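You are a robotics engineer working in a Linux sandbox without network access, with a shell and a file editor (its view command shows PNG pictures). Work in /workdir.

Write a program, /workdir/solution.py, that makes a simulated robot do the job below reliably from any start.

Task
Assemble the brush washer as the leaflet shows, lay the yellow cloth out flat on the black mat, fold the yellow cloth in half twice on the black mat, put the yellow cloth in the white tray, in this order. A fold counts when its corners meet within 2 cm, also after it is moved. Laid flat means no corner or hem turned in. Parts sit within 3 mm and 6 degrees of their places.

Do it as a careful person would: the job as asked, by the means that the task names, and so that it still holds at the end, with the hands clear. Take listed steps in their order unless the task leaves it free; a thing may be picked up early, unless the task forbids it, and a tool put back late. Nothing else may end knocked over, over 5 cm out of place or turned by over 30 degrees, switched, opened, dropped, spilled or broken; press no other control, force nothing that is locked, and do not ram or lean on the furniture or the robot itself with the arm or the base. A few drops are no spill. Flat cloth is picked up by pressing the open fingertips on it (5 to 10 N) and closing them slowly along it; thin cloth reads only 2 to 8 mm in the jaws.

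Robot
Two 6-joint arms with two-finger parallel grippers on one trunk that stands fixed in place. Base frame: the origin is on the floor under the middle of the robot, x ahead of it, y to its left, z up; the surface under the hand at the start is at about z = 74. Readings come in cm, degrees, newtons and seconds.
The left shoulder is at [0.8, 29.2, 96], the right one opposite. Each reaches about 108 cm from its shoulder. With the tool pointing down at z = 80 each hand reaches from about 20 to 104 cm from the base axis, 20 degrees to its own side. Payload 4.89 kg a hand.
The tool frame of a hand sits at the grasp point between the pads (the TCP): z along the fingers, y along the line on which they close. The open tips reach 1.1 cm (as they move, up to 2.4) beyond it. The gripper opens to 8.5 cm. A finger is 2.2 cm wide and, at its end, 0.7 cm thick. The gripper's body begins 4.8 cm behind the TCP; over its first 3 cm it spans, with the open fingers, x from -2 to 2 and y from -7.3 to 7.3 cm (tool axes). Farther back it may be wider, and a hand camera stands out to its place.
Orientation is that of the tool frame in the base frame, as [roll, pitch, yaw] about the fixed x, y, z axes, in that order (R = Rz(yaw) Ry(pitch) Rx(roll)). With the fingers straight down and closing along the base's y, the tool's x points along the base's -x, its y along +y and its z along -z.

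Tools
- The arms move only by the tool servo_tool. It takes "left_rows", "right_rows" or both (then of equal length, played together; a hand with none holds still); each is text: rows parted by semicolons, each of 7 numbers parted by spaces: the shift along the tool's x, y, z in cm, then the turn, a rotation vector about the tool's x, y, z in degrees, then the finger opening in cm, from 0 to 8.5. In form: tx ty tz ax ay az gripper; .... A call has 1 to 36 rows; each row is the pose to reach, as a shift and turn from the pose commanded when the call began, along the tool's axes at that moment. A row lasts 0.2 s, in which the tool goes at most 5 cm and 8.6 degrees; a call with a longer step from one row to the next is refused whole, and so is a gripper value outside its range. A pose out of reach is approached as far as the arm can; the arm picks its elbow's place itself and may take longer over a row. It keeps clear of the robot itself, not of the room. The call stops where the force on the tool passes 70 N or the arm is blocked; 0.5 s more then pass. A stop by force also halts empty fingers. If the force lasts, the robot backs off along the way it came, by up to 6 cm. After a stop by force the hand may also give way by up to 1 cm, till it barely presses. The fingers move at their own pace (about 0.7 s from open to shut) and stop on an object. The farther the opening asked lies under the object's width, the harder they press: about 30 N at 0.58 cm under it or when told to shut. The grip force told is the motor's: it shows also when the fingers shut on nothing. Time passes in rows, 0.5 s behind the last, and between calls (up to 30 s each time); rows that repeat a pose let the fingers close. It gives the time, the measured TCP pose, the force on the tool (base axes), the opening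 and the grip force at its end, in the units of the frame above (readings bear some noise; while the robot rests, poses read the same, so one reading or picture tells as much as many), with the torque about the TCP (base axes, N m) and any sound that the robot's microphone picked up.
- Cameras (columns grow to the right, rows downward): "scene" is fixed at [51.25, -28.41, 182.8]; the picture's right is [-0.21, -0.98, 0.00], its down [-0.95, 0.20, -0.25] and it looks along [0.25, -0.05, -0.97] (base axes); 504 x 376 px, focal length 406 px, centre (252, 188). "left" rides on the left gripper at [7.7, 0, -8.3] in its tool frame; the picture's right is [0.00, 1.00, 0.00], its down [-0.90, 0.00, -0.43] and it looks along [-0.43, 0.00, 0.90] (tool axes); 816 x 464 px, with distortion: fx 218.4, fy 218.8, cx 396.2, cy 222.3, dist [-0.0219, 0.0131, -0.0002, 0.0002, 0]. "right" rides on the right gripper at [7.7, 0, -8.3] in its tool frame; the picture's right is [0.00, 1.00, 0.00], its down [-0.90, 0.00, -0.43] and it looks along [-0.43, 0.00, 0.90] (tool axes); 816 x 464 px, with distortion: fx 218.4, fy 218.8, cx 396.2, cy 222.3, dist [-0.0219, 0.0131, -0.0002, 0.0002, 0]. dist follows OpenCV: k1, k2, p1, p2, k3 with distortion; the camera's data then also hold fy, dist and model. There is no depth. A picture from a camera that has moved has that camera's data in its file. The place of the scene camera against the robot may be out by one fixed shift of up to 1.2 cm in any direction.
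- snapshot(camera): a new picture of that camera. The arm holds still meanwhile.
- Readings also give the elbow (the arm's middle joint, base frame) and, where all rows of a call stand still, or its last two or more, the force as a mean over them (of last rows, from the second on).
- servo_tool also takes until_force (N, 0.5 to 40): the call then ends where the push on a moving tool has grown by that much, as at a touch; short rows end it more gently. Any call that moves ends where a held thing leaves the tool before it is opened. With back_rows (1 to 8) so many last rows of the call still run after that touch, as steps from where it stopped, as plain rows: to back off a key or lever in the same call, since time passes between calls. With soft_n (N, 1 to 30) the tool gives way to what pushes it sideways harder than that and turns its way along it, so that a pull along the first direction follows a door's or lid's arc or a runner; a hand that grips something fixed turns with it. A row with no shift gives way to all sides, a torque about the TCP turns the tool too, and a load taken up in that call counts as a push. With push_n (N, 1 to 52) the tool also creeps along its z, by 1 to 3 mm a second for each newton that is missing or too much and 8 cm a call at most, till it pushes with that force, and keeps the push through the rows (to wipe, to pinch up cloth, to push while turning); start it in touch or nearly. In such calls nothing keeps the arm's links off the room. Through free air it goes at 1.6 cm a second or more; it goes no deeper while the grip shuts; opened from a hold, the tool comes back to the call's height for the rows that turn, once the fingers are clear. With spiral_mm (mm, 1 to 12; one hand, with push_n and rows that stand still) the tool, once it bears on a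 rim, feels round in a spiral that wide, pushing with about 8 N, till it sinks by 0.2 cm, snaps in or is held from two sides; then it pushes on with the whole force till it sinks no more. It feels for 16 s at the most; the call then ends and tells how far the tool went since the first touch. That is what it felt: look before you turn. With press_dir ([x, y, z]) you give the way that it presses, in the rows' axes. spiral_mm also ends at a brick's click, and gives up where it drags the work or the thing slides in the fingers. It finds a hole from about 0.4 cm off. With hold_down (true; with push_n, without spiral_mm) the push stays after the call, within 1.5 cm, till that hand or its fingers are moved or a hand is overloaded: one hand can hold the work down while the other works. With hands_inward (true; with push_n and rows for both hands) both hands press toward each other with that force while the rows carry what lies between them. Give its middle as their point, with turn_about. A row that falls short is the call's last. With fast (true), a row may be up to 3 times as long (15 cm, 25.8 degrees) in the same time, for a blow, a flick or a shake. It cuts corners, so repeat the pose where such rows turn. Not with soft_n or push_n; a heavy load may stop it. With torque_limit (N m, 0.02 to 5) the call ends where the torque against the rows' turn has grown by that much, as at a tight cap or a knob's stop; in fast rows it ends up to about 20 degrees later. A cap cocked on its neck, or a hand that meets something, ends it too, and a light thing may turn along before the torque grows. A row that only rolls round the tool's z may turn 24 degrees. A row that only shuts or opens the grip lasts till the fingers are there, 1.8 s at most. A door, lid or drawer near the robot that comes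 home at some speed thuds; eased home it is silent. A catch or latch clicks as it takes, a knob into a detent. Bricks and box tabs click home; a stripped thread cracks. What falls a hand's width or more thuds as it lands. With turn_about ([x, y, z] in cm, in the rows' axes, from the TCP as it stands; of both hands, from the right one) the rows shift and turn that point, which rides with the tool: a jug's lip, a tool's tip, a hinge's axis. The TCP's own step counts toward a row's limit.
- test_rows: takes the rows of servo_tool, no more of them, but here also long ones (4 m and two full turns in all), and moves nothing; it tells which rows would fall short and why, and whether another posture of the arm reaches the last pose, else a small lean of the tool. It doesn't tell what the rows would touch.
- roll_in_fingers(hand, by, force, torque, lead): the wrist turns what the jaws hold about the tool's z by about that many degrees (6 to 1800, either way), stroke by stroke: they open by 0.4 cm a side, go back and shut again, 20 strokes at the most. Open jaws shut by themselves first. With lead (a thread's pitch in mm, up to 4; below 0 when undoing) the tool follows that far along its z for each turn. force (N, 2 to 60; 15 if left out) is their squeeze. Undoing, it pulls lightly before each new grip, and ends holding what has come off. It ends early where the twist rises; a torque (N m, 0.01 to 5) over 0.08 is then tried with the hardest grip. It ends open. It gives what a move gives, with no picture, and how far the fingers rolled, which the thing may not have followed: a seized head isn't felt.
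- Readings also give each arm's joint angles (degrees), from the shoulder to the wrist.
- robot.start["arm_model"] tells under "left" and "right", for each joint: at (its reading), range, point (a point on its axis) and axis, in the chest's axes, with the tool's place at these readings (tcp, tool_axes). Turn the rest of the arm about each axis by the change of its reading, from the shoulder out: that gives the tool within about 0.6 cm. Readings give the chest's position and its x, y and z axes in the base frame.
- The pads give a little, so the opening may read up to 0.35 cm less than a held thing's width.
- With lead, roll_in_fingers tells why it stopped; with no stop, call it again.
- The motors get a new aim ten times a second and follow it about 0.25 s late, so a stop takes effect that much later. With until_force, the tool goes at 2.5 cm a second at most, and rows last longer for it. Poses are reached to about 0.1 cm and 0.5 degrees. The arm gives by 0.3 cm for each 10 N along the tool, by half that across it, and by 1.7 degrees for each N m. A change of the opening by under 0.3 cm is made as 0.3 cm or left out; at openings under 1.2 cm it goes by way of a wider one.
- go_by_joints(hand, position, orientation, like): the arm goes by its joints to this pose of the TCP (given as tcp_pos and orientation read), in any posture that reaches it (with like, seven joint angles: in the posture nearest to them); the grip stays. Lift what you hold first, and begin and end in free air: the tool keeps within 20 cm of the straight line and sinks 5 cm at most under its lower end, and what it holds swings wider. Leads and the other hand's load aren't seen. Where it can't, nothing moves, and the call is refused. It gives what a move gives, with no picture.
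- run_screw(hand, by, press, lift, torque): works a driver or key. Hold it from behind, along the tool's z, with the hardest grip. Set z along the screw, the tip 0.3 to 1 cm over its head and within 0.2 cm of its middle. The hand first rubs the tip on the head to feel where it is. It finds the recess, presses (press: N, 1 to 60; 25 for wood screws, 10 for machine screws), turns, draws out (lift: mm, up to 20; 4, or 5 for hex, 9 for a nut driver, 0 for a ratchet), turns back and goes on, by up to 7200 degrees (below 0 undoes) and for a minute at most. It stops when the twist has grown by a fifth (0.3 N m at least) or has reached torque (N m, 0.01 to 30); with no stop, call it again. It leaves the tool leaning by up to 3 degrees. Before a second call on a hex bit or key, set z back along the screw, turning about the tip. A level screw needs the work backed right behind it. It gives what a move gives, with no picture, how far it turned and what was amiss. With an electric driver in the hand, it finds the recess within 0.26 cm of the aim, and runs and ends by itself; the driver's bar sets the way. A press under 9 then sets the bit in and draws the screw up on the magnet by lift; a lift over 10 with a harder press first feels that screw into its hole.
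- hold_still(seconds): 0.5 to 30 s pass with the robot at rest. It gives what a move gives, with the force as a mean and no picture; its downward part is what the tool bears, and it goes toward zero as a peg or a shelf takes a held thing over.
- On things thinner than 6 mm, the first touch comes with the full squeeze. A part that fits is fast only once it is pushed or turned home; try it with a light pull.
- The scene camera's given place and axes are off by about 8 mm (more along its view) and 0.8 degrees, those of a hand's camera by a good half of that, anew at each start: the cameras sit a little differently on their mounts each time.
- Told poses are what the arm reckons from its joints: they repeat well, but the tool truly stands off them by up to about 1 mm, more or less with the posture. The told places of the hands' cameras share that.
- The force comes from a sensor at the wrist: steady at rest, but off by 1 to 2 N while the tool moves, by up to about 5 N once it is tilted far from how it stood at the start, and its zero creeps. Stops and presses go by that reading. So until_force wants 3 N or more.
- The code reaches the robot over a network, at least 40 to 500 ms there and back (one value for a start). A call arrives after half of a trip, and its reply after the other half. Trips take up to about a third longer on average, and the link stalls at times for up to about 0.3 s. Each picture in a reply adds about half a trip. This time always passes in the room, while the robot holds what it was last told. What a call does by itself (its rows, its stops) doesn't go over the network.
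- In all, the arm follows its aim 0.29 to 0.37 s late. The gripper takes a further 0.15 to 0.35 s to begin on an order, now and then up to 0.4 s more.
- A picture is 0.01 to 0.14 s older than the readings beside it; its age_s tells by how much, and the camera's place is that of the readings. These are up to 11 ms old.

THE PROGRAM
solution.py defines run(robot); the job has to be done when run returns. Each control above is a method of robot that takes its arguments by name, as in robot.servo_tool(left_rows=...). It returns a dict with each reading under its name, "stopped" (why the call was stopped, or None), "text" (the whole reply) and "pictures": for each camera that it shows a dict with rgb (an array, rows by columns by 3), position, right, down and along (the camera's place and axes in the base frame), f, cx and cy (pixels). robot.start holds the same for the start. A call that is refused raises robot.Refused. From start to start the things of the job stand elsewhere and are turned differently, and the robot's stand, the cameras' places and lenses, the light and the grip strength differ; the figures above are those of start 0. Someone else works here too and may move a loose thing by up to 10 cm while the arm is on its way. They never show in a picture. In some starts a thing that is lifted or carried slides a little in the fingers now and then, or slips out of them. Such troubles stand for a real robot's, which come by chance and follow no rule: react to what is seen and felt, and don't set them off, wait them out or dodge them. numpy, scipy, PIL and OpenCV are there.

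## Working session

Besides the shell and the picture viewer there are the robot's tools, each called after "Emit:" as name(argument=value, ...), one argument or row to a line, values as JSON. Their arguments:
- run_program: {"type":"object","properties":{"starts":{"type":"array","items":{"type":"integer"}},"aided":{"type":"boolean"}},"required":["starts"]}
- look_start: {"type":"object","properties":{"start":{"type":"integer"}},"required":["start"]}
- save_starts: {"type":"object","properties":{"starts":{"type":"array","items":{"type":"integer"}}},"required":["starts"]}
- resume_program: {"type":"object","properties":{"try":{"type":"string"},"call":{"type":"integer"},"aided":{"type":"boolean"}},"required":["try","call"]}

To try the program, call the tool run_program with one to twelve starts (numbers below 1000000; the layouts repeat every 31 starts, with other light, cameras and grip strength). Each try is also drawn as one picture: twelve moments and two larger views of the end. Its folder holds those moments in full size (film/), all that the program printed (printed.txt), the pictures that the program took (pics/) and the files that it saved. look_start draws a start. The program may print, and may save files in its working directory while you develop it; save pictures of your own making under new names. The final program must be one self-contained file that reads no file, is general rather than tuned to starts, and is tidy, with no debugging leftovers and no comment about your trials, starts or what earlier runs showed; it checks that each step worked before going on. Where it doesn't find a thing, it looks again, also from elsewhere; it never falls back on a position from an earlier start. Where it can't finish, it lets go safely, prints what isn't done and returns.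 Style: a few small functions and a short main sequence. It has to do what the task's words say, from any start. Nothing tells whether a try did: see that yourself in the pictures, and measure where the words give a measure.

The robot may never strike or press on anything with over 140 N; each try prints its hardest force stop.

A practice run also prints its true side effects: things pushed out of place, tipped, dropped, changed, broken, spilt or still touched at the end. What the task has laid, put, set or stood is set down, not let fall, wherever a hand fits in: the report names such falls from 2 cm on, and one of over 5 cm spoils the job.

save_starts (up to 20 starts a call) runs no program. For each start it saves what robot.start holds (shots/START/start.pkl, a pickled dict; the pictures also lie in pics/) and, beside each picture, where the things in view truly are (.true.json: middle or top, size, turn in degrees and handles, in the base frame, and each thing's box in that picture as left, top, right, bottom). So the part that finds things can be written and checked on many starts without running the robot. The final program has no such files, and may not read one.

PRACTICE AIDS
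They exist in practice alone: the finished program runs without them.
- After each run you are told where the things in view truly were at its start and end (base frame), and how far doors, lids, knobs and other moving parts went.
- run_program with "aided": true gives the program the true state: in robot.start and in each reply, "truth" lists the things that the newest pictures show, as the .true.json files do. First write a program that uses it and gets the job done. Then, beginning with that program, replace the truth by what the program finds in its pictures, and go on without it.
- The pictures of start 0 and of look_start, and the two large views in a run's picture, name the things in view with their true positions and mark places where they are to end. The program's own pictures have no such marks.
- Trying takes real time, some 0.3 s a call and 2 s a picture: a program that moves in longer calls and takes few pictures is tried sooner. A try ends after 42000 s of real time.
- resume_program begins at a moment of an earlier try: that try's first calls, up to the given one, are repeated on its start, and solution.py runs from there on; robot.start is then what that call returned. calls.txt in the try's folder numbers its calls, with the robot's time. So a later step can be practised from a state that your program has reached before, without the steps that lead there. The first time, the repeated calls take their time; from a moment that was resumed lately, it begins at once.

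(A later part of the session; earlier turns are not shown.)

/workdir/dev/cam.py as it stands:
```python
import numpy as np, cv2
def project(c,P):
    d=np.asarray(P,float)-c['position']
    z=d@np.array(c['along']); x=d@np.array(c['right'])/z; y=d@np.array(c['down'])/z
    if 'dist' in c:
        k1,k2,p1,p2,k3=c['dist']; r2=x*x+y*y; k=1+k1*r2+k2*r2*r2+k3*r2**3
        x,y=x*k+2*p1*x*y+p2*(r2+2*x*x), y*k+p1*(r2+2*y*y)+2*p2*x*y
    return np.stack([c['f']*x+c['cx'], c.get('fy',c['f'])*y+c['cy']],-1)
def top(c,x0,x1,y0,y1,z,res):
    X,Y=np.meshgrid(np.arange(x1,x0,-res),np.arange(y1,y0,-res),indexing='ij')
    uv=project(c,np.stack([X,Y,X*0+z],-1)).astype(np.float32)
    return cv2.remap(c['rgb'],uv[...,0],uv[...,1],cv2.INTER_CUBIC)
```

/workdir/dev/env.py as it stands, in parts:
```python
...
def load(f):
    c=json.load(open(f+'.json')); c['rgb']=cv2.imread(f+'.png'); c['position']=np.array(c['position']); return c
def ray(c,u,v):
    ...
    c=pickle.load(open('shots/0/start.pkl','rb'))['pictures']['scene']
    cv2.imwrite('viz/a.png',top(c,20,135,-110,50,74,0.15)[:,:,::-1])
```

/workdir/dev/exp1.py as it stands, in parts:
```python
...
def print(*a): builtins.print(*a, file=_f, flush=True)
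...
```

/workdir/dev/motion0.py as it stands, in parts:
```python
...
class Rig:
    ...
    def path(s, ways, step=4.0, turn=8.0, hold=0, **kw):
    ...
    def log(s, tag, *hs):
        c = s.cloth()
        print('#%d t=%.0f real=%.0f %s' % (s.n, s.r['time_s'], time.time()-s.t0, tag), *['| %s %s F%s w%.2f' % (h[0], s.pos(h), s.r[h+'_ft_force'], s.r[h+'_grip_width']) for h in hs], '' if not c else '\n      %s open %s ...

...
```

Emit:
run_program(
  starts=[0,1,2,3,4,5,6,7,14,9,10,23],
  aided=true,
)

```text
start 0: the program ran to its end; ended at 143 s after 64 calls; force stops 0; side effects: none; picture: runs/006_start0/film.png
truly, at the start (base frame, cm): brush washer base middle [78.7, 6.7, 75.1], turned 68.0 degrees; rinsing tank middle [74.6, -7.5, 76.2], turned -132.0 degrees; scrubbing plate middle [91.3, -5.1, 76.9], turned 149.0 degrees; notched brush rest middle [67.1, -7.3, 76.0], turned -28.0 degrees; yellow cloth middle [80.0, -34.7, 75.9], its own corners [[78.6, -31.5, 74.5], [85.7, -35.6, 74.3], [76.1, -45.2, 74.3], [66.5, -29.0, 74.3]], 32% lying open; black mat top [78.8, -32.7, 74.2], turned -90.0 degrees; white tray top [79.1, -68.6, 74.4], turned -78.0 degrees; white tray middle [79.1, -68.6, 75.0], turned -78.0 degrees
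truly, at the end (base frame, cm): brush washer base middle [78.7, 6.7, 75.1], turned 68.0 degrees; rinsing tank middle [74.6, -7.5, 76.2], turned -132.0 degrees; scrubbing plate middle [91.3, -5.1, 76.9], turned 149.0 degrees; notched brush rest middle [67.1, -7.3, 76.0], turned -28.0 degrees; yellow cloth middle [73.5, -28.0, 74.6], its own corners [[86.7, -12.3, 74.3], [86.5, -40.1, 74.3], [61.1, -43.4, 74.9], [61.8, -14.8, 74.3]], 84% lying open; black mat top [78.8, -32.7, 74.2], turned -90.0 degrees; white tray top [79.1, -68.6, 74.4], turned -78.0 degrees; brush washer leaflet middle [111.7, -18.1, 87.3], turned -80.0 degrees

start 1: the program ran to its end; ended at 242 s after 96 calls; force stops 0; side effects: none; picture: runs/006_start1/film.png
truly, at the start (base frame, cm): brush washer base middle [81.8, -10.2, 75.3], turned -105.0 degrees; rinsing tank middle [83.9, 9.5, 76.2], turned 6.0 degrees; scrubbing plate middle [72.1, -5.3, 76.9], turned 167.0 degrees; notched brush rest middle [61.6, -3.2, 76.0], turned -53.0 degrees; yellow cloth middle [82.5, -33.6, 76.0], its own corners [[81.2, -30.6, 74.3], [87.9, -34.4, 74.3], [78.0, -44.2, 74.3], [69.1, -27.6, 74.4]], 31% lying open; black mat top [78.8, -32.7, 74.2], turned -90.0 degrees; white tray top [79.1, -69.6, 74.4], turned -86.0 degrees
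truly, at the end (base frame, cm): brush washer base middle [80.3, -9.3, 75.2], turned -86.0 degrees; rinsing tank middle [83.9, 9.5, 76.2], turned 6.0 degrees; scrubbing plate middle [72.1, -5.3, 76.9], turned 167.0 degrees; notched brush rest middle [61.6, -3.2, 76.0], turned -53.0 degrees; yellow cloth middle [82.3, -68.5, 75.7], its own corners [[75.9, -76.4, 75.6], [92.6, -60.9, 77.0], [90.5, -64.5, 74.7], [77.5, -74.9, 75.5]], 34% lying open; black mat top [78.8, -32.7, 74.2], turned -90.0 degrees; white tray top [79.1, -69.6, 74.4], turned -86.0 degrees; white tray middle [79.1, -69.6, 75.0], turned -86.0 degrees
truly, parts that move: top black chest of drawers black drawer slides from 0 (shut) to 343 (open) mm: 0 at the start, 0 to 0 on the way, 0 at the end

start 2: the program ran to its end; ended at 150 s after 64 calls; force stops 0; side effects: none; picture: runs/006_start2/film.png
truly, at the start (base frame, cm): brush washer base middle [77.4, -1.0, 75.1], turned 80.0 degrees; rinsing tank middle [97.3, 5.1, 76.2], turned -111.0 degrees; scrubbing plate middle [90.2, -3.6, 76.9], turned -139.0 degrees; notched brush rest middle [63.1, 2.0, 76.0], turned 159.0 degrees; yellow cloth middle [76.8, -36.0, 76.1], its own corners [[78.8, -34.5, 74.3], [85.7, -38.9, 74.3], [68.5, -42.4, 74.3], [68.2, -25.2, 74.4]], 28% lying open; black mat top [78.8, -32.7, 74.2], turned -90.0 degrees; white tray top [81.1, -69.1, 74.4], turned -96.0 degrees
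truly, at the end (base frame, cm): brush washer base middle [77.4, -1.0, 75.1], turned 80.0 degrees; rinsing tank middle [97.3, 5.1, 76.2], turned -111.0 degrees; scrubbing plate middle [90.2, -3.6, 76.9], turned -139.0 degrees; notched brush rest middle [63.1, 2.0, 76.0], turned 159.0 degrees; yellow cloth middle [73.3, -28.8, 74.7], its own corners [[89.9, -17.0, 75.0], [84.8, -43.5, 74.4], [60.0, -40.8, 75.4], [60.9, -13.7, 75.8]], 84% lying open; black mat top [78.8, -32.7, 74.2], turned -90.0 degrees; white tray top [81.1, -69.1, 74.4], turned -96.0 degrees; brush washer leaflet middle [113.3, -17.4, 87.3], turned -87.0 degrees

start 3: the program ran to its end; ended at 199 s after 96 calls; force stops 0; side effects: none; picture: runs/006_start3/film.png
truly, at the start (base frame, cm): brush washer base middle [79.3, -4.2, 75.1], turned 172.0 degrees; rinsing tank middle [77.7, 6.8, 76.2], turned 46.0 degrees; scrubbing plate middle [96.3, -2.1, 76.9], turned -111.0 degrees; notched brush rest middle [63.7, -6.1, 76.0], turned 18.0 degrees; yellow cloth middle [75.8, -39.8, 75.8], its own corners [[77.2, -36.4, 74.3], [82.3, -41.8, 74.3], [69.0, -48.9, 74.3], [64.2, -30.6, 74.3]], 29% lying open; black mat top [78.8, -32.7, 74.2], turned -90.0 degrees; white tray top [77.0, -70.5, 74.4], turned -90.0 degrees
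truly, at the end (base frame, cm): brush washer base middle [79.3, -4.2, 75.1], turned 172.0 degrees; rinsing tank middle [77.7, 6.8, 76.2], turned 46.0 degrees; scrubbing plate middle [96.3, -2.1, 76.9], turned -111.0 degrees; notched brush rest middle [63.7, -6.1, 76.0], turned 18.0 degrees; yellow cloth middle [81.8, -64.4, 75.8], its own corners [[87.3, -66.2, 76.7], [82.9, -47.8, 75.0], [92.4, -62.0, 74.1], [70.0, -72.6, 74.5]], 40% lying open; black mat top [78.8, -32.7, 74.2], turned -90.0 degrees; white tray top [77.0, -70.5, 74.4], turned -90.0 degrees; white tray middle [77.0, -70.5, 75.0], turned -90.0 degrees

start 4: the program ran to its end; ended at 145 s after 64 calls; force stops 0; side effects: none; picture: runs/006_start4/film.png
truly, at the start (base frame, cm): brush washer base middle [95.9, -5.4, 75.1], turned 36.0 degrees; rinsing tank middle [74.0, -1.4, 76.2], turned 67.0 degrees; scrubbing plate middle [89.9, 7.4, 76.9], turned -108.0 degrees; notched brush rest middle [61.6, 4.5, 76.0], turned 134.0 degrees; yellow cloth middle [77.4, -35.5, 75.9], its own corners [[77.7, -32.4, 74.3], [82.9, -37.8, 74.3], [68.5, -41.6, 74.3], [68.2, -24.4, 74.4]], 31% lying open; black mat top [78.8, -32.7, 74.2], turned -90.0 degrees; white tray top [81.1, -68.4, 74.4], turned -83.0 degrees; sepia wash bottle cap middle [76.2, 82.3, 82.2], turned -89.0 degrees; grey paint bottle cap middle [74.1, 85.5, 84.5], turned -84.0 degrees; sepia wash bottle middle [76.2, 82.3, 79.4], turned -89.0 degrees; thin dark resin sliver middle [65.3, 86.7, 76.1], turned -60.0 degrees; grey paint bottle middle [74.1, 85.5, 80.5], turned -84.0 degrees; green paintbrush middle [58.5, 89.8, 76.3], turned -62.0 degrees; black paint bottle cap middle [71.5, 91.9, 82.3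], turned 94.0 degrees; black paint bottle middle [71.5, 91.9, 79.4], turned 94.0 degrees; yellow flat paintbrush middle [76.7, 87.1, 76.5], turned 156.0 degrees
truly, at the end (base frame, cm): brush washer base middle [95.9, -5.4, 75.1], turned 36.0 degrees; rinsing tank middle [74.0, -1.4, 76.2], turned 67.0 degrees; scrubbing plate middle [89.9, 7.4, 76.9], turned -108.0 degrees; notched brush rest middle [61.6, 4.5, 76.0], turned 134.0 degrees; yellow cloth middle [72.8, -29.7, 74.8], its own corners [[89.0, -17.4, 74.6], [83.7, -43.0, 74.4], [58.5, -40.0, 74.8], [60.7, -14.5, 74.3]], 79% lying open; black mat top [78.8, -32.7, 74.2], turned -90.0 degrees; white tray top [81.1, -68.4, 74.4], turned -83.0 degrees; brush washer leaflet middle [114.6, -11.4, 87.3], turned -88.0 degrees

start 5: the program ran to its end; ended at 231 s after 96 calls; force stops 0; side effects: none; picture: runs/006_start5/film.png
truly, at the start (base frame, cm): brush washer base middle [75.8, 0.3, 75.1], turned -98.0 degrees; rinsing tank middle [90.1, -5.8, 76.2], turned 172.0 degrees; scrubbing plate middle [86.3, 2.5, 76.9], turned 32.0 degrees; notched brush rest middle [67.0, -9.0, 76.0], turned 32.0 degrees; yellow cloth middle [79.9, -30.8, 76.1], its own corners [[78.8, -29.0, 74.4], [85.9, -30.5, 74.3], [75.7, -41.0, 74.3], [66.5, -25.4, 74.3]], 32% lying open; black mat top [78.8, -32.7, 74.2], turned -90.0 degrees; white tray top [70.3, -69.5, 74.4], turned -90.0 degrees
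truly, at the end (base frame, cm): brush washer base middle [75.8, 0.3, 75.1], turned -98.0 degrees; rinsing tank middle [90.1, -5.8, 76.2], turned 172.0 degrees; scrubbing plate middle [86.3, 2.5, 76.9], turned 32.0 degrees; notched brush rest middle [67.0, -9.0, 76.0], turned 32.0 degrees; yellow cloth middle [76.4, -62.9, 75.9], its own corners [[78.3, -72.3, 76.7], [81.0, -52.7, 74.3], [85.6, -56.3, 74.1], [66.5, -75.3, 74.5]], 38% lying open; black mat top [78.8, -32.7, 74.2], turned -90.0 degrees; white tray top [70.3, -69.5, 74.4], turned -90.0 degrees; white tray middle [70.3, -69.5, 75.0], turned -90.0 degrees

start 6: the program ran to its end; ended at 139 s after 64 calls; force stops 0; side effects: none; picture: runs/006_start6/film.png
truly, at the start (base frame, cm): brush washer base middle [78.7, 4.7, 75.1], turned 57.0 degrees; rinsing tank middle [72.9, -10.4, 76.3], turned -130.0 degrees; scrubbing plate middle [65.7, 0.1, 76.9], turned -42.0 degrees; notched brush rest middle [94.6, -1.1, 76.0], turned 25.0 degrees; yellow cloth middle [75.8, -28.9, 76.0], its own corners [[78.2, -25.5, 74.3], [81.0, -32.3, 74.3], [66.4, -36.9, 74.3], [67.7, -15.9, 74.5]], 36% lying open; black mat top [78.8, -32.7, 74.2], turned -90.0 degrees; white tray top [78.5, -69.9, 74.4], turned -84.0 degrees; white tray middle [78.5, -69.9, 75.0], turned -84.0 degrees
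truly, at the end (base frame, cm): brush washer base middle [78.7, 4.7, 75.1], turned 57.0 degrees; rinsing tank middle [72.9, -10.4, 76.3], turned -130.0 degrees; scrubbing plate middle [62.4, -6.9, 76.9], turned -46.0 degrees; notched brush rest middle [94.6, -1.1, 76.0], turned 25.0 degrees; yellow cloth middle [73.9, -27.6, 74.8], its own corners [[87.5, -12.0, 74.3], [87.3, -40.7, 74.9], [61.2, -43.0, 75.0], [61.4, -15.4, 74.4]], 81% lying open; black mat top [78.8, -32.7, 74.2], turned -90.0 degrees; white tray top [78.5, -69.9, 74.4], turned -84.0 degrees; brush washer leaflet middle [111.5, -10.1, 87.3], turned -92.0 degrees

start 7: the program ran to its end; ended at 214 s after 96 calls; force stops 0; side effects: none; picture: runs/006_start7/film.png
truly, at the start (base frame, cm): brush washer base middle [70.2, 6.0, 75.1], turned -58.0 degrees; rinsing tank middle [71.9, -8.5, 76.3], turned 53.0 degrees; scrubbing plate middle [83.2, 10.5, 76.9], turned -110.0 degrees; notched brush rest middle [93.4, 10.0, 76.0], turned 156.0 degrees; yellow cloth middle [77.8, -33.6, 75.7], its own corners [[80.1, -30.9, 74.3], [82.9, -37.5, 74.3], [67.6, -39.9, 74.3], [69.0, -22.3, 74.5]], 30% lying open; black mat top [78.8, -32.7, 74.2], turned -90.0 degrees; white tray top [84.0, -69.4, 74.4], turned -96.0 degrees
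truly, at the end (base frame, cm): brush washer base middle [70.2, 6.0, 75.1], turned -58.0 degrees; rinsing tank middle [71.9, -8.5, 76.3], turned 53.0 degrees; scrubbing plate middle [83.2, 10.5, 76.9], turned -110.0 degrees; notched brush rest middle [93.4, 10.0, 76.0], turned 156.0 degrees; yellow cloth middle [86.5, -63.5, 75.5], its own corners [[91.8, -69.8, 75.9], [90.4, -48.8, 74.9], [91.5, -53.2, 74.3], [84.7, -70.3, 74.6]], 35% lying open; black mat top [78.8, -32.7, 74.2], turned -90.0 degrees; white tray top [84.0, -69.4, 74.4], turned -96.0 degrees; white tray middle [84.0, -69.4, 75.0], turned -96.0 degrees
truly, parts that move: top black chest of drawers black drawer slides from 0 (shut) to 343 (open) mm: 0 at the start, 0 to 0 on the way, 0 at the end

start 14: the program crashed; ended at 112 s after 53 calls; force stops 0; side effects: none; picture: runs/006_start14/film.png
truly, at the start (base frame, cm): brush washer base middle [65.7, -6.8, 75.1], turned 150.0 degrees; rinsing tank middle [89.3, -8.2, 76.2], turned -153.0 degrees; scrubbing plate middle [80.8, -13.7, 76.9], turned 180.0 degrees; notched brush rest middle [91.4, 0.2, 76.0], turned 134.0 degrees; yellow cloth middle [81.9, -36.6, 75.6], its own corners [[83.5, -34.8, 74.3], [87.0, -41.1, 74.3], [71.2, -40.3, 74.3], [75.9, -23.7, 74.4]], 29% lying open; black mat top [78.8, -37.7, 74.2], turned -90.0 degrees; white tray top [72.1, -73.2, 74.4], turned -90.0 degrees
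truly, at the end (base frame, cm): brush washer base middle [65.7, -6.8, 75.1], turned 150.0 degrees; rinsing tank middle [89.3, -8.2, 76.2], turned -153.0 degrees; scrubbing plate middle [80.1, -14.4, 76.9], turned -180.0 degrees; notched brush rest middle [91.4, 0.2, 76.0], turned 134.0 degrees; yellow cloth middle [78.1, -41.5, 75.1], its own corners [[80.9, -38.5, 74.6], [85.9, -49.4, 74.5], [61.0, -47.9, 74.8], [78.9, -46.4, 74.3]], 38% lying open; black mat top [78.8, -37.7, 74.2], turned -90.0 degrees; white tray top [72.1, -73.2, 74.4], turned -90.0 degrees; brush washer leaflet middle [113.3, -19.4, 87.3], turned -94.0 degrees
Traceback (most recent call last):
  File "solution.py", line 193, in run
    cloth_part(g, mat, tr['white trayT'], w, D, rel)
    ~~~~~~~~~~^^^^^^^^^^^^^^^^^^^^^^^^^^^^^^^^^^^^^^
  File "solution.py", line 129, in cloth_part
    ok = spread(g, mat, w, D, rel)
  File "solution.py", line 109, in spread
    if not pinch(g, T, w): return False
           ~~~~~^^^^^^^^^
  File "solution.py", line 90, in pinch
    p = np.array([p[0], p[1], Z]); R, l = leaned(h, p, yaw); P[h] = (p, R); print('  pinch', h, p, round(yaw), l)
                                          ~~~~~~^^^^^^^^^^^
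  File "solution.py", line 75, in leaned
    raise RuntimeError('reach %s %s' % (h, p))
RuntimeError: reach left [ 77.75 -47.    74.2 ]

start 9: the program ran to its end; ended at 123 s after 64 calls; force stops 0; side effects: none; picture: runs/006_start9/film.png
truly, at the start (base frame, cm): brush washer base middle [77.4, -3.8, 75.1], turned -89.0 degrees; rinsing tank middle [91.3, 5.7, 76.2], turned -158.0 degrees; scrubbing plate middle [72.9, 11.0, 76.9], turned 62.0 degrees; notched brush rest middle [65.9, -4.3, 76.0], turned 7.0 degrees; yellow cloth middle [75.1, -29.2, 75.9], its own corners [[77.0, -26.8, 74.3], [80.6, -33.0, 74.3], [64.6, -32.3, 74.3], [66.7, -17.4, 74.5]], 26% lying open; black mat top [78.8, -32.7, 74.2], turned -90.0 degrees; white tray top [78.7, -66.9, 74.4], turned -91.0 degrees
truly, at the end (base frame, cm): brush washer base middle [77.4, -3.8, 75.1], turned -89.0 degrees; rinsing tank middle [91.3, 5.7, 76.2], turned -158.0 degrees; scrubbing plate middle [72.9, 11.0, 76.9], turned 62.0 degrees; notched brush rest middle [65.9, -4.3, 76.0], turned 7.0 degrees; yellow cloth middle [71.9, -17.2, 75.1], its own corners [[85.4, -14.5, 74.4], [85.2, -23.2, 74.3], [63.0, -31.6, 74.3], [74.0, -15.0, 74.3]], 46% lying open; black mat top [78.8, -32.7, 74.2], turned -90.0 degrees; white tray top [78.7, -66.9, 74.4], turned -91.0 degrees; brush washer leaflet middle [111.3, -18.1, 87.3], turned -89.0 degrees
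truly, parts that move: bottom right small parts cabinet drawer slides from 0 (shut) to 125 (open) mm: 0 at the start, 0 to 0 on the way, 0 at the end

start 10: the program ran to its end; ended at 200 s after 92 calls; force stops 0; side effects: none; picture: runs/006_start10/film.png
truly, at the start (base frame, cm): brush washer base middle [65.8, -6.0, 75.1], turned 90.0 degrees; rinsing tank middle [83.0, -2.3, 76.2], turned -106.0 degrees; scrubbing plate middle [95.2, 4.9, 76.9], turned -68.0 degrees; notched brush rest middle [75.8, 8.2, 76.0], turned 83.0 degrees; yellow cloth middle [77.4, -27.8, 76.1], its own corners [[77.7, -25.7, 74.3], [85.7, -29.8, 74.3], [71.3, -37.2, 74.3], [67.0, -18.4, 74.3]], 31% lying open; black mat top [78.8, -32.7, 74.2], turned -90.0 degrees; white tray top [82.2, -67.7, 74.4], turned -87.0 degrees; white tray middle [82.2, -67.7, 75.0], turned -87.0 degrees
truly, at the end (base frame, cm): brush washer base middle [65.8, -6.0, 75.1], turned 90.0 degrees; rinsing tank middle [83.0, -2.3, 76.2], turned -106.0 degrees; scrubbing plate middle [95.2, 4.9, 76.9], turned -68.0 degrees; notched brush rest middle [75.8, 8.2, 76.0], turned 83.0 degrees; yellow cloth middle [84.0, -68.2, 75.6], its own corners [[87.9, -78.0, 74.5], [88.2, -72.2, 74.5], [76.3, -77.0, 74.8], [76.2, -76.6, 74.9]], 28% lying open; black mat top [78.8, -32.7, 74.2], turned -90.0 degrees; white tray top [82.2, -67.7, 74.4], turned -87.0 degrees; white tray middle [82.2, -67.7, 75.0], turned -87.0 degrees

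start 23: the program ran to its end; ended at 208 s after 96 calls; force stops 0; side effects: none; picture: runs/006_start23/film.png
truly, at the start (base frame, cm): brush washer base middle [77.3, -3.0, 75.1], turned 18.0 degrees; rinsing tank middle [78.6, 9.8, 76.2], turned 110.0 degrees; scrubbing plate middle [89.2, 8.3, 76.9], turned -94.0 degrees; notched brush rest middle [64.7, -6.9, 76.0], turned 98.0 degrees; yellow cloth middle [82.9, -27.7, 75.9], its own corners [[82.3, -25.3, 74.3], [88.4, -30.2, 74.3], [74.7, -35.3, 74.3], [71.7, -17.9, 74.4]], 34% lying open; black mat top [83.8, -32.7, 74.2], turned -90.0 degrees; white tray top [83.3, -69.1, 74.4], turned -75.0 degrees; white tray middle [83.3, -69.1, 75.0], turned -75.0 degrees
truly, at the end (base frame, cm): brush washer base middle [77.3, -3.0, 75.1], turned 18.0 degrees; rinsing tank middle [78.6, 9.8, 76.2], turned 110.0 degrees; scrubbing plate middle [89.2, 8.3, 76.9], turned -94.0 degrees; notched brush rest middle [64.7, -6.9, 76.0], turned 98.0 degrees; yellow cloth middle [87.1, -63.1, 75.7], its own corners [[88.9, -74.4, 75.7], [90.4, -48.3, 74.3], [100.1, -57.1, 74.1], [80.0, -69.5, 75.4]], 40% lying open; black mat top [83.8, -32.7, 74.2], turned -90.0 degrees; white tray top [83.3, -69.1, 74.4], turned -75.0 degrees; white tray middle [83.3, -69.1, 75.0], turned -75.0 degrees
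```

```bash
cd /workdir; ls runs/006_start1; cat > dev/looks.py <<'E'
import sys,glob,os; sys.path.insert(0,'dev')
from env import *
rows=[]
for d in sys.argv[1:]:
    ims=[]
    for f in sorted(glob.glob(d+'/pics/*_right.json'))[8:]:
        c=load(f[:-5])
        if abs(c['position'][2]-111)<3 and c['along'][2]<-0.9:
            y=c['position'][1]; y=-33 if y>-50 else y-3
            im=top(c,56,98,y-22,y+22,74.3,0.17)[:247,:258].copy(); cv2.putText(im,d.split('start')[1]+':'+os.path.basename(f)[:3],(3,16),0,0.5,(0,255,0),2); ims.append(im)
    ims=(ims+[ims[0]*0]*7)[:6]; rows.append(np.hstack(ims))
cv2.imwrite('viz/a.png',np.vstack(rows))
E
python3 dev/looks.py runs/006_start{1,3,5,7,10,23}; cp viz/a.png viz/b.png;  python3 dev/looks.py runs/006_start{0,2,4,6,9,14}; cut -c1-150 runs/006_start10/log.txt
```

```text
calls.txt
film
film.png
log.txt
pics
printed.txt
solution.py
views.pkl
VARIANT 3 2.3 1.5
#42 t=67 real=169 LOOK heap 
      [[77.7, -25.7, 74.3], [85.7, -29.8, 74.3], [71.3, -37.2, 74.3], [67.0, -18.4, 74.3]] open 0.31 top 81.4
  pinch left [ 68.53 -19.28  74.2 ] -77 0
  pinch right [ 72.3  -35.74  74.2 ] 103 0
#44 t=80 real=269 pinched | l [ 68.57 -19.24  76.7 ] F[0.5, -0.9, 7.0] w0.00 | r [ 72.33 -35.7   76.83] F[2.5, -0.1, 7.5] w0.32 
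      [[77.7, -25.7, 74.3], [85.9, -29.1, 74.3], [71.6, -38.1, 74.5], [68.3, -18.2, 74.2]] open 0.29 top 81.3
#45 t=81 real=281 up | l [ 68.56 -19.24  81.33] F[0.5, -0.4, -0.8] w0.00 | r [ 72.27 -35.7   81.48] F[0.1, 0.5, -0.6] w0.28 
      [[77.7, -25.7, 74.3], [85.9, -28.8, 74.3], [72.4, -39.4, 79.4], [66.6, -18.0, 74.4]] open 0.31 top 81.2
#49 t=88 real=300 LOOK round1 
      [[77.7, -25.7, 74.3], [85.9, -28.3, 74.3], [72.1, -39.8, 74.4], [66.6, -18.0, 74.4]] open 0.33 top 81.1
  pinch left [ 67.67 -18.97  74.2 ] -76 0
  pinch right [ 72.58 -38.44  74.2 ] 104 0
#51 t=101 real=367 pinched | l [ 67.66 -18.99  76.72] F[1.5, -1.3, 6.8] w0.20 | r [ 72.56 -38.5   76.63] F[-1.0, 0.1, 6.7] w0.28 
      [[77.6, -25.7, 74.3], [85.9, -28.2, 74.3], [72.8, -39.5, 74.3], [67.4, -17.9, 75.0]] open 0.32 top 81.0
#52 t=102 real=378 up | l [ 67.67 -18.94  81.23] F[0.4, -0.2, -0.5] w0.20 | r [ 72.6  -38.52  81.25] F[0.1, 0.5, -0.6] w0.28 
      [[77.6, -25.7, 74.3], [85.9, -28.2, 74.4], [72.8, -39.5, 78.9], [67.4, -17.9, 79.5]] open 0.33 top 81.0
#53 t=105 real=400 lift | l [ 71.44 -15.1  108.67] F[-0.3, 0.6, -1.1] w0.20 | r [ 72.08 -35.89 108.58] F[0.2, -0.1, -0.8] w0.28 
      [[80.1, -14.3, 81.7], [81.3, -36.6, 83.8], [72.0, -36.9, 106.2], [71.9, -14.4, 106.8]] open 0.23 top 108.2
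stopped stopped in row 17 (right hand): the force on the tool changed by as much as was asked; the commanded pose now lies on the row's line, as far a
#54 t=109 real=427 stretch | l [ 71.37 -15.2  108.67] F[-0.5, -0.7, -0.8] w0.20 | r [ 72.03 -41.8  108.62] F[-0.1, 1.8, -0.5] w0.28 
      [[70.7, -16.2, 80.1], [75.2, -43.2, 82.4], [72.0, -42.9, 106.2], [71.9, -14.5, 106.8]] open 0.12 top 108.3
span 25.813239179394856
#55 t=112 real=448 far | l [ 90.8  -14.57 105.11] F[-1.5, 1.2, -2.5] w0.20 | r [ 91.61 -41.57 105.44] F[0.0, 0.3, -1.8] w0.28 
      [[89.4, -15.2, 78.1], [93.8, -41.9, 79.0], [92.4, -42.6, 103.2], [92.2, -14.5, 103.7]] open 0.14 top 105.1
#56 t=117 real=489 laid | l [ 62.46 -15.85  78.04] F[0.7, -0.9, -0.2] w0.20 | r [ 62.34 -41.54  78.12] F[0.6, 0.8, -0.7] w0.28 
      [[89.0, -14.5, 74.5], [86.8, -43.9, 74.3], [62.3, -42.6, 75.8], [62.5, -14.8, 76.3]] open 0.86 top 77.8
#57 t=119 real=499 open | l [ 62.47 -15.84  78.02] F[-0.4, 0.0, -0.2] w6.04 | r [ 62.36 -41.49  78.12] F[0.0, -0.1, -0.1] w6.04 
      [[89.0, -14.5, 74.5], [86.8, -43.9, 74.3], [59.4, -42.5, 76.5], [61.5, -15.0, 74.4]] open 0.9 top 77.6
#60 t=124 real=512 LOOK round2 
      [[89.0, -14.5, 74.5], [86.8, -43.9, 74.3], [58.9, -42.0, 76.2], [61.5, -15.0, 74.4]] open 0.9 top 77.4
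  pinch left [ 62.18 -16.27  74.2 ] -96 0
  pinch right [ 59.81 -40.88  74.2 ] 84 0
#62 t=136 real=598 pinched | l [ 62.28 -16.37  76.71] F[0.6, -0.3, 6.5] w0.32 | r [ 59.83 -40.95  76.92] F[-0.1, -2.4, 7.7] w0.64 
      [[88.6, -14.4, 74.5], [86.4, -43.9, 74.3], [59.4, -42.7, 74.4], [62.4, -15.0, 74.4]] open 0.91 top 76.1
#63 t=138 real=620 up | l [ 62.28 -16.39  81.32] F[0.4, 0.4, -0.3] w0.28 | r [ 59.83 -40.81  81.63] F[0.3, 0.3, -1.0] w0.20 
      [[87.9, -14.8, 74.5], [85.1, -44.1, 74.3], [59.5, -42.9, 79.2], [62.4, -15.0, 79.0]] open 0.89 top 80.5
#64 t=143 real=664 folded lean 0 | l [ 86.56 -15.32  78.76] F[-1.6, -5.4, -0.7] w0.28 | r [ 85.31 -42.31  78.6 ] F[0.3, 6.5, -0.1] w0.20 
      [[88.1, -14.9, 74.5], [85.1, -44.1, 74.3], [85.0, -44.4, 76.1], [87.4, -14.5, 76.3]] open 0.43 top 77.9
#67 t=146 real=704 open | l [ 86.68 -15.45  78.75] F[-0.7, 1.1, -0.6] w6.00 | r [ 85.37 -42.13  78.53] F[-0.2, 0.0, -0.3] w6.04 
      [[88.1, -14.9, 74.3], [85.1, -44.1, 74.3], [86.9, -42.8, 77.5], [89.6, -14.8, 75.8]] open 0.53 top 77.5
#70 t=151 real=720 LOOK fold1 
      [[88.1, -14.9, 74.3], [85.1, -44.1, 74.3], [87.6, -43.1, 77.2], [89.6, -14.8, 75.8]] open 0.54 top 77.2
  pinch right [ 82.   -15.32  74.2 ] -4 0
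#72 t=158 real=753 pinched | r [ 82.1  -15.47  77.21] F[-0.8, -2.8, 7.2] w0.16 
      [[88.1, -14.8, 74.5], [85.1, -44.1, 74.3], [88.2, -43.1, 77.0], [89.6, -14.7, 75.9]] open 0.53 top 77.0
#73 t=159 real=763 up | r [ 82.04 -15.38  81.79] F[-0.1, -0.3, -0.8] w0.16 
      [[88.1, -14.8, 74.5], [85.1, -44.1, 74.3], [89.6, -42.6, 76.6], [88.8, -13.9, 76.6]] open 0.51 top 80.1
#74 t=164 real=799 folded2 | r [ 80.07 -43.16  78.81] F[0.7, -0.7, 1.1] w0.16 
      [[92.0, -32.1, 74.4], [85.1, -44.1, 74.3], [89.8, -42.7, 76.3], [85.4, -40.2, 79.8]] open 0.31 top 79.8
#76 t=166 real=816 open | r [ 80.07 -43.15  78.78] F[0.6, -1.5, 1.4] w5.04 
      [[92.0, -32.1, 74.3], [85.1, -44.1, 74.3], [90.2, -43.3, 74.8], [88.9, -43.3, 74.9]] open 0.32 top 78.8
#80 t=170 real=834 LOOK fold2 
      [[92.0, -32.1, 74.3], [85.1, -44.1, 74.3], [90.2, -43.3, 74.8], [88.8, -43.3, 74.8]] open 0.32 top 77.1
  pinch right [ 79.97 -42.43  74.2 ] -4 0
#84 t=183 real=955 pinched | r [ 80.24 -42.53  77.17] F[2.4, -2.3, 7.4] w0.64 
      [[91.7, -33.6, 74.4], [85.1, -44.2, 74.3], [90.3, -43.8, 74.6], [88.3, -44.8, 74.5]] open 0.29 top 78.4
#85 t=185 real=976 up | r [ 80.07 -42.42  81.72] F[-0.2, 0.0, -1.1] w0.32 
      [[91.3, -35.7, 74.4], [85.7, -44.3, 74.3], [90.1, -44.1, 76.6], [87.1, -45.7, 78.3]] open 0.28 top 81.0
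#86 t=189 real=1017 over tray | r [ 91.21 -67.21  94.93] F[0.3, 0.1, -1.2] w0.28 
      [[91.9, -76.6, 81.8], [88.9, -70.8, 77.9], [92.8, -76.0, 88.7], [96.0, -70.1, 89.9]] open 0.12 top 94.1
#88 t=194 real=1063 in tray | r [ 77.67 -67.89  78.81] F[0.3, 0.2, -0.6] w0.28 
      [[87.9, -77.9, 74.5], [88.2, -72.2, 74.5], [76.6, -76.7, 76.0], [76.3, -76.2, 76.0]] open 0.26 top 78.9
#92 t=200 real=1087 LOOK tray 
      [[87.9, -78.0, 74.5], [88.2, -72.2, 74.5], [76.3, -77.0, 74.8], [76.2, -76.6, 74.9]] open 0.28 top 78.9
```

View /workdir/viz/b.png

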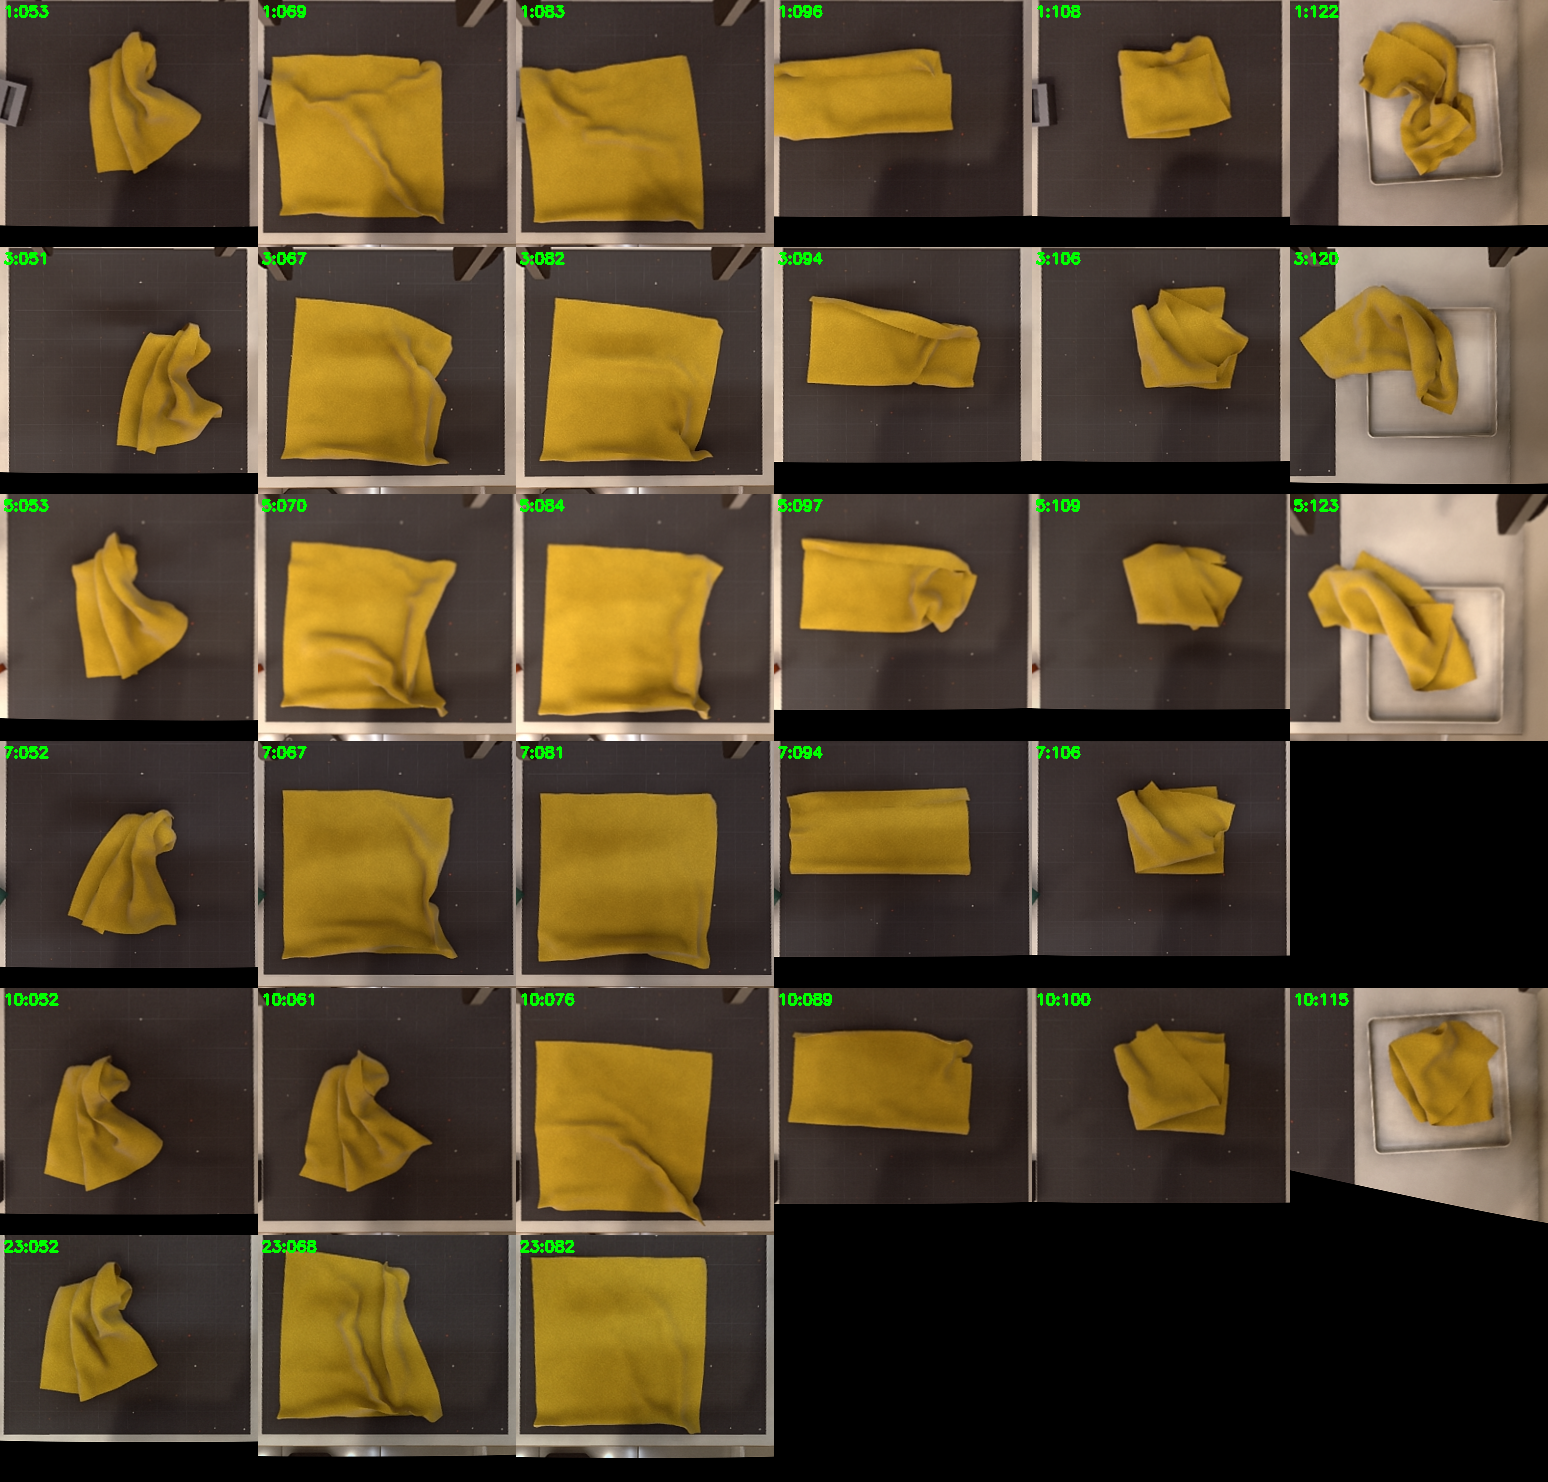

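```bash
cd /workdir; cat > dev/tab.py <<'E'
import re,glob,numpy as np,ast
np.set_printoptions(precision=1,suppress=True)
def parse(f):
    L=open(f).read().split('\n'); out=[]
    for i,l in enumerate(L):
        m=re.match(r'#(\d+) t=(\d+) real=\d+ ([^|]*)',l)
        if m:
            H={h:(np.array(p.split(),float),float(w)) for h,p,w in re.findall(r'\| (\w) \[([^\]]*)\] F\[[^\]]*\] w([\d.]+)',l)}
            c=re.match(r'\s+(\[\[.*\]\]) open ([\d.]+) top ([\d.]+)',L[i+1])
            out.append((m[3].strip(),H,np.array(ast.literal_eval(c[1])) if c else None,float(c[2]) if c else None,int(m[1])))
    return L[0],out
if __name__=='__main__':
  for f in sorted(glob.glob('runs/006*/log.txt')):
    v,o=parse(f); print(f[5:16],v)
    for k,(t,H,C,op,n) in enumerate(o):
        if t=='up' and len(H)==2:
            s='   '+' '.join('%s w%.2f>%.2f %s'%(h,o[k-1][1][h][1],H[h][1],C[j]-H[h][0]+[0,0,2.4]) for h,j in (('l',3),('r',2)))
            for t2,H2,C2,op2,n2 in o[k+1:]:
                if t2.startswith(('laid','folded')): Hl=H2
                if t2.startswith('LOOK'):
                    if o[k+1][0][:4]!='LOOK': s+=' -> '+' '.join(str(C2[j]-Hl[h][0]*[1,1,0]-[0,0,74.3]) for h,j in (('l',3),('r',2)))+' %s %.2f'%(t2[5:],op2)
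                    break
            print(s)
E
python3 dev/tab.py
```

```text
006_start0/ VARIANT 4 3.3 0.4
   l w0.68>0.21 [-0.5  0.7 -0.4] r w0.25>0.25 [ 1.3 -3.9 -0.2] -> [-0.3  1.2  0. ] [-0.7 -4.   0. ] round1 0.71
   l w0.40>0.40 [-0.1  1.2 -0.1] r w0.29>0.25 [-0.1 -1.6  2.2] -> [-1.3  1.   0. ] [-2.1 -1.1  0.6] round2 0.84
006_start1/ VARIANT 3 2.3 0.4
   l w0.23>0.23 [-0.4  0.8 -0.3] r w0.32>0.27 [-0.3 -2.4  1.5] -> [-0.2  0.8  0. ] [-2.  -2.9  1.4] round1 0.87
   l w0.27>0.27 [-0.  -0.2  0.7] r w0.21>0.21 [-0.2 -1.5  2.5] -> [-0.3 -0.2  1. ] [-2.8 -1.2  0.7] round2 0.88
   l w0.32>0.32 [0.  0.9 0.9] r w0.21>0.21 [-0.2 -1.9 -0. ] -> [1.  2.1 1.7] [-2.   0.6  1.1] fold1 0.47
006_start10 VARIANT 3 2.3 1.5
   l w0.00>0.00 [-2.   1.2 -4.5] r w0.32>0.28 [ 0.1 -3.7  0.3]
   l w0.20>0.20 [-0.3  1.   0.7] r w0.28>0.28 [ 0.2 -1.   0.1] -> [-1.   0.8  0.1] [-3.4 -0.5  1.9] round2 0.90
   l w0.32>0.28 [0.1 1.4 0.1] r w0.64>0.20 [-0.3 -2.1 -0. ] -> [3.  0.5 1.5] [ 2.3 -0.8  2.9] fold1 0.54
006_start14 VARIANT 2.4 1.7 0.4
   l w0.12>0.12 [-0.  -0.  -0.3] r w0.44>0.28 [-0.7 -2.1  1.2] -> [ 15.7 -25.7   0. ] [-2.3 -2.2  0.5] round1 0.38
006_start2/ VARIANT 2.4 1.7 0.4
   l w0.40>0.15 [ 0.  -0.5  1.2] r w0.48>0.40 [-0.  -1.4 -0.3] -> [-1.1 -0.4  1.8] [-0.1 -1.7  0. ] round1 0.83
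   l w0.15>0.15 [-0.1  1.7  1.9] r w0.35>0.33 [-0.  -3.2  1.5] -> [-1.2  1.9  1.5] [-2.  -2.6  1.1] round2 0.84
006_start23 VARIANT 2.4 1.7 1.5
   l w0.46>0.23 [-0.2  1.1  0.1] r w0.49>0.23 [-0.9 -4.6 -2.1] -> [-1.7  0.8  0. ] [-1.1 -5.8  0. ] round1 0.73
   l w0.30>0.23 [ 0.   1.2 -0.1] r w0.19>0.19 [ 0.  -2.  -0.1] -> [-1.9  1.2  0. ] [-2.7 -0.7  0.2] round2 0.94
   l w0.23>0.23 [-0.   0.8 -0.2] r w0.19>0.15 [-0.1 -1.  -0.5] -> [4.6 0.1 1.5] [ 4.  -1.2  0.1] fold1 0.56
006_start3/ VARIANT 4 3.3 1.5
   l w0.25>0.15 [-0.2  0.6  0.6] r w0.31>0.31 [ 0.3 -1.1 -0. ] -> [-0.8  1.3  0. ] [-1.8 -0.1  0. ] round1 0.82
   l w0.31>0.19 [ 0.   1.3 -0.7] r w0.25>0.25 [-0.  -1.4  0.3] -> [-1.4  1.   0. ] [-0.7 -0.9  0.1] round2 0.88
   l w0.56>0.25 [-0.1  1.2 -0. ] r w0.37>0.37 [ 0.  -1.3  0.2] -> [2.5 0.8 1. ] [-0.4 -1.   0.8] fold1 0.43
006_start4/ VARIANT 3 2.3 1.5
   l w0.20>0.20 [-0.   0.9  0.3] r w0.36>0.33 [-1.4 -1.1 -0.6] -> [-1.5  0.9  0. ] [-2.1 -1.7  0. ] round1 0.72
   l w0.36>0.23 [-0.   1.3 -0. ] r w0.33>0.33 [-0.4 -2.2  0.8] -> [-1.7  1.4  0. ] [-3.9 -1.4  0.5] round2 0.79
006_start5/ VARIANT 2.4 1.7 1.5
   l w0.35>0.19 [-0.5  0.9  0. ] r w0.35>0.26 [ 1.5 -2.5 -0.2] -> [-1.6  1.1  0. ] [-2.  -3.3  1.2] round1 0.77
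   l w0.26>0.26 [-0.   1.2 -0. ] r w0.61>0.29 [-0.1 -0.3 -0.4] -> [-1.9  0.9  0. ] [-2.  -0.9  0.8] round2 0.86
   l w0.64>0.19 [-0.7  1.  -0.7] r w0.32>0.32 [ 0.  -0.3 -0.6] -> [1.3 0.7 0.9] [ 0.3 -1.1  0.8] fold1 0.45
006_start6/ VARIANT 4 3.3 0.4
   l w0.20>0.20 [ 0.1  1.3 -0.2] r w0.49>0.23 [-1.8 -2.8  0.4] -> [-1.   0.9  0. ] [-2.4 -3.2  0.4] round1 0.79
   l w0.49>0.43 [-0.1  1.   0.2] r w0.23>0.20 [-0.1 -2.1  1.1] -> [-1.7  0.3  0.1] [-2.  -1.8  0.7] round2 0.81
006_start7/ VARIANT 3 2.3 0.4
   l w0.29>0.29 [0.  0.8 0.2] r w1.08>1.03 [-0.5 -2.   1.8] -> [-1.4  0.5  0. ] [-1.  -2.3  0.4] round1 0.85
   l w0.35>0.29 [-0.1  1.3 -0.1] r w0.24>0.24 [-0.  0.  1.] -> [-0.1  0.9  0. ] [-2.3 -0.   0.2] round2 0.91
   l w0.68>0.20 [ 0.3  1.9 -2.2] r w0.20>0.20 [-0.2 -1.5  1.3] -> [-1.2  1.   1.9] [ 0.6 -0.8  1.8] fold1 0.50
006_start9/ VARIANT 4 3.3 1.5
   l w0.24>0.24 [-1.4  2.5 -4.6] r w0.24>0.24 [-1.1 -2.4 -0. ] -> [ 4.1 -1.5  0. ] [-1.8 -1.5  0. ] round1 0.54
   l w0.24>0.24 [-0.5  1.4 -4.7] r w0.44>0.20 [ 0.  -1.6 -1.5] -> [11.   0.7  0. ] [-0.1 -1.   0. ] round2 0.46
```

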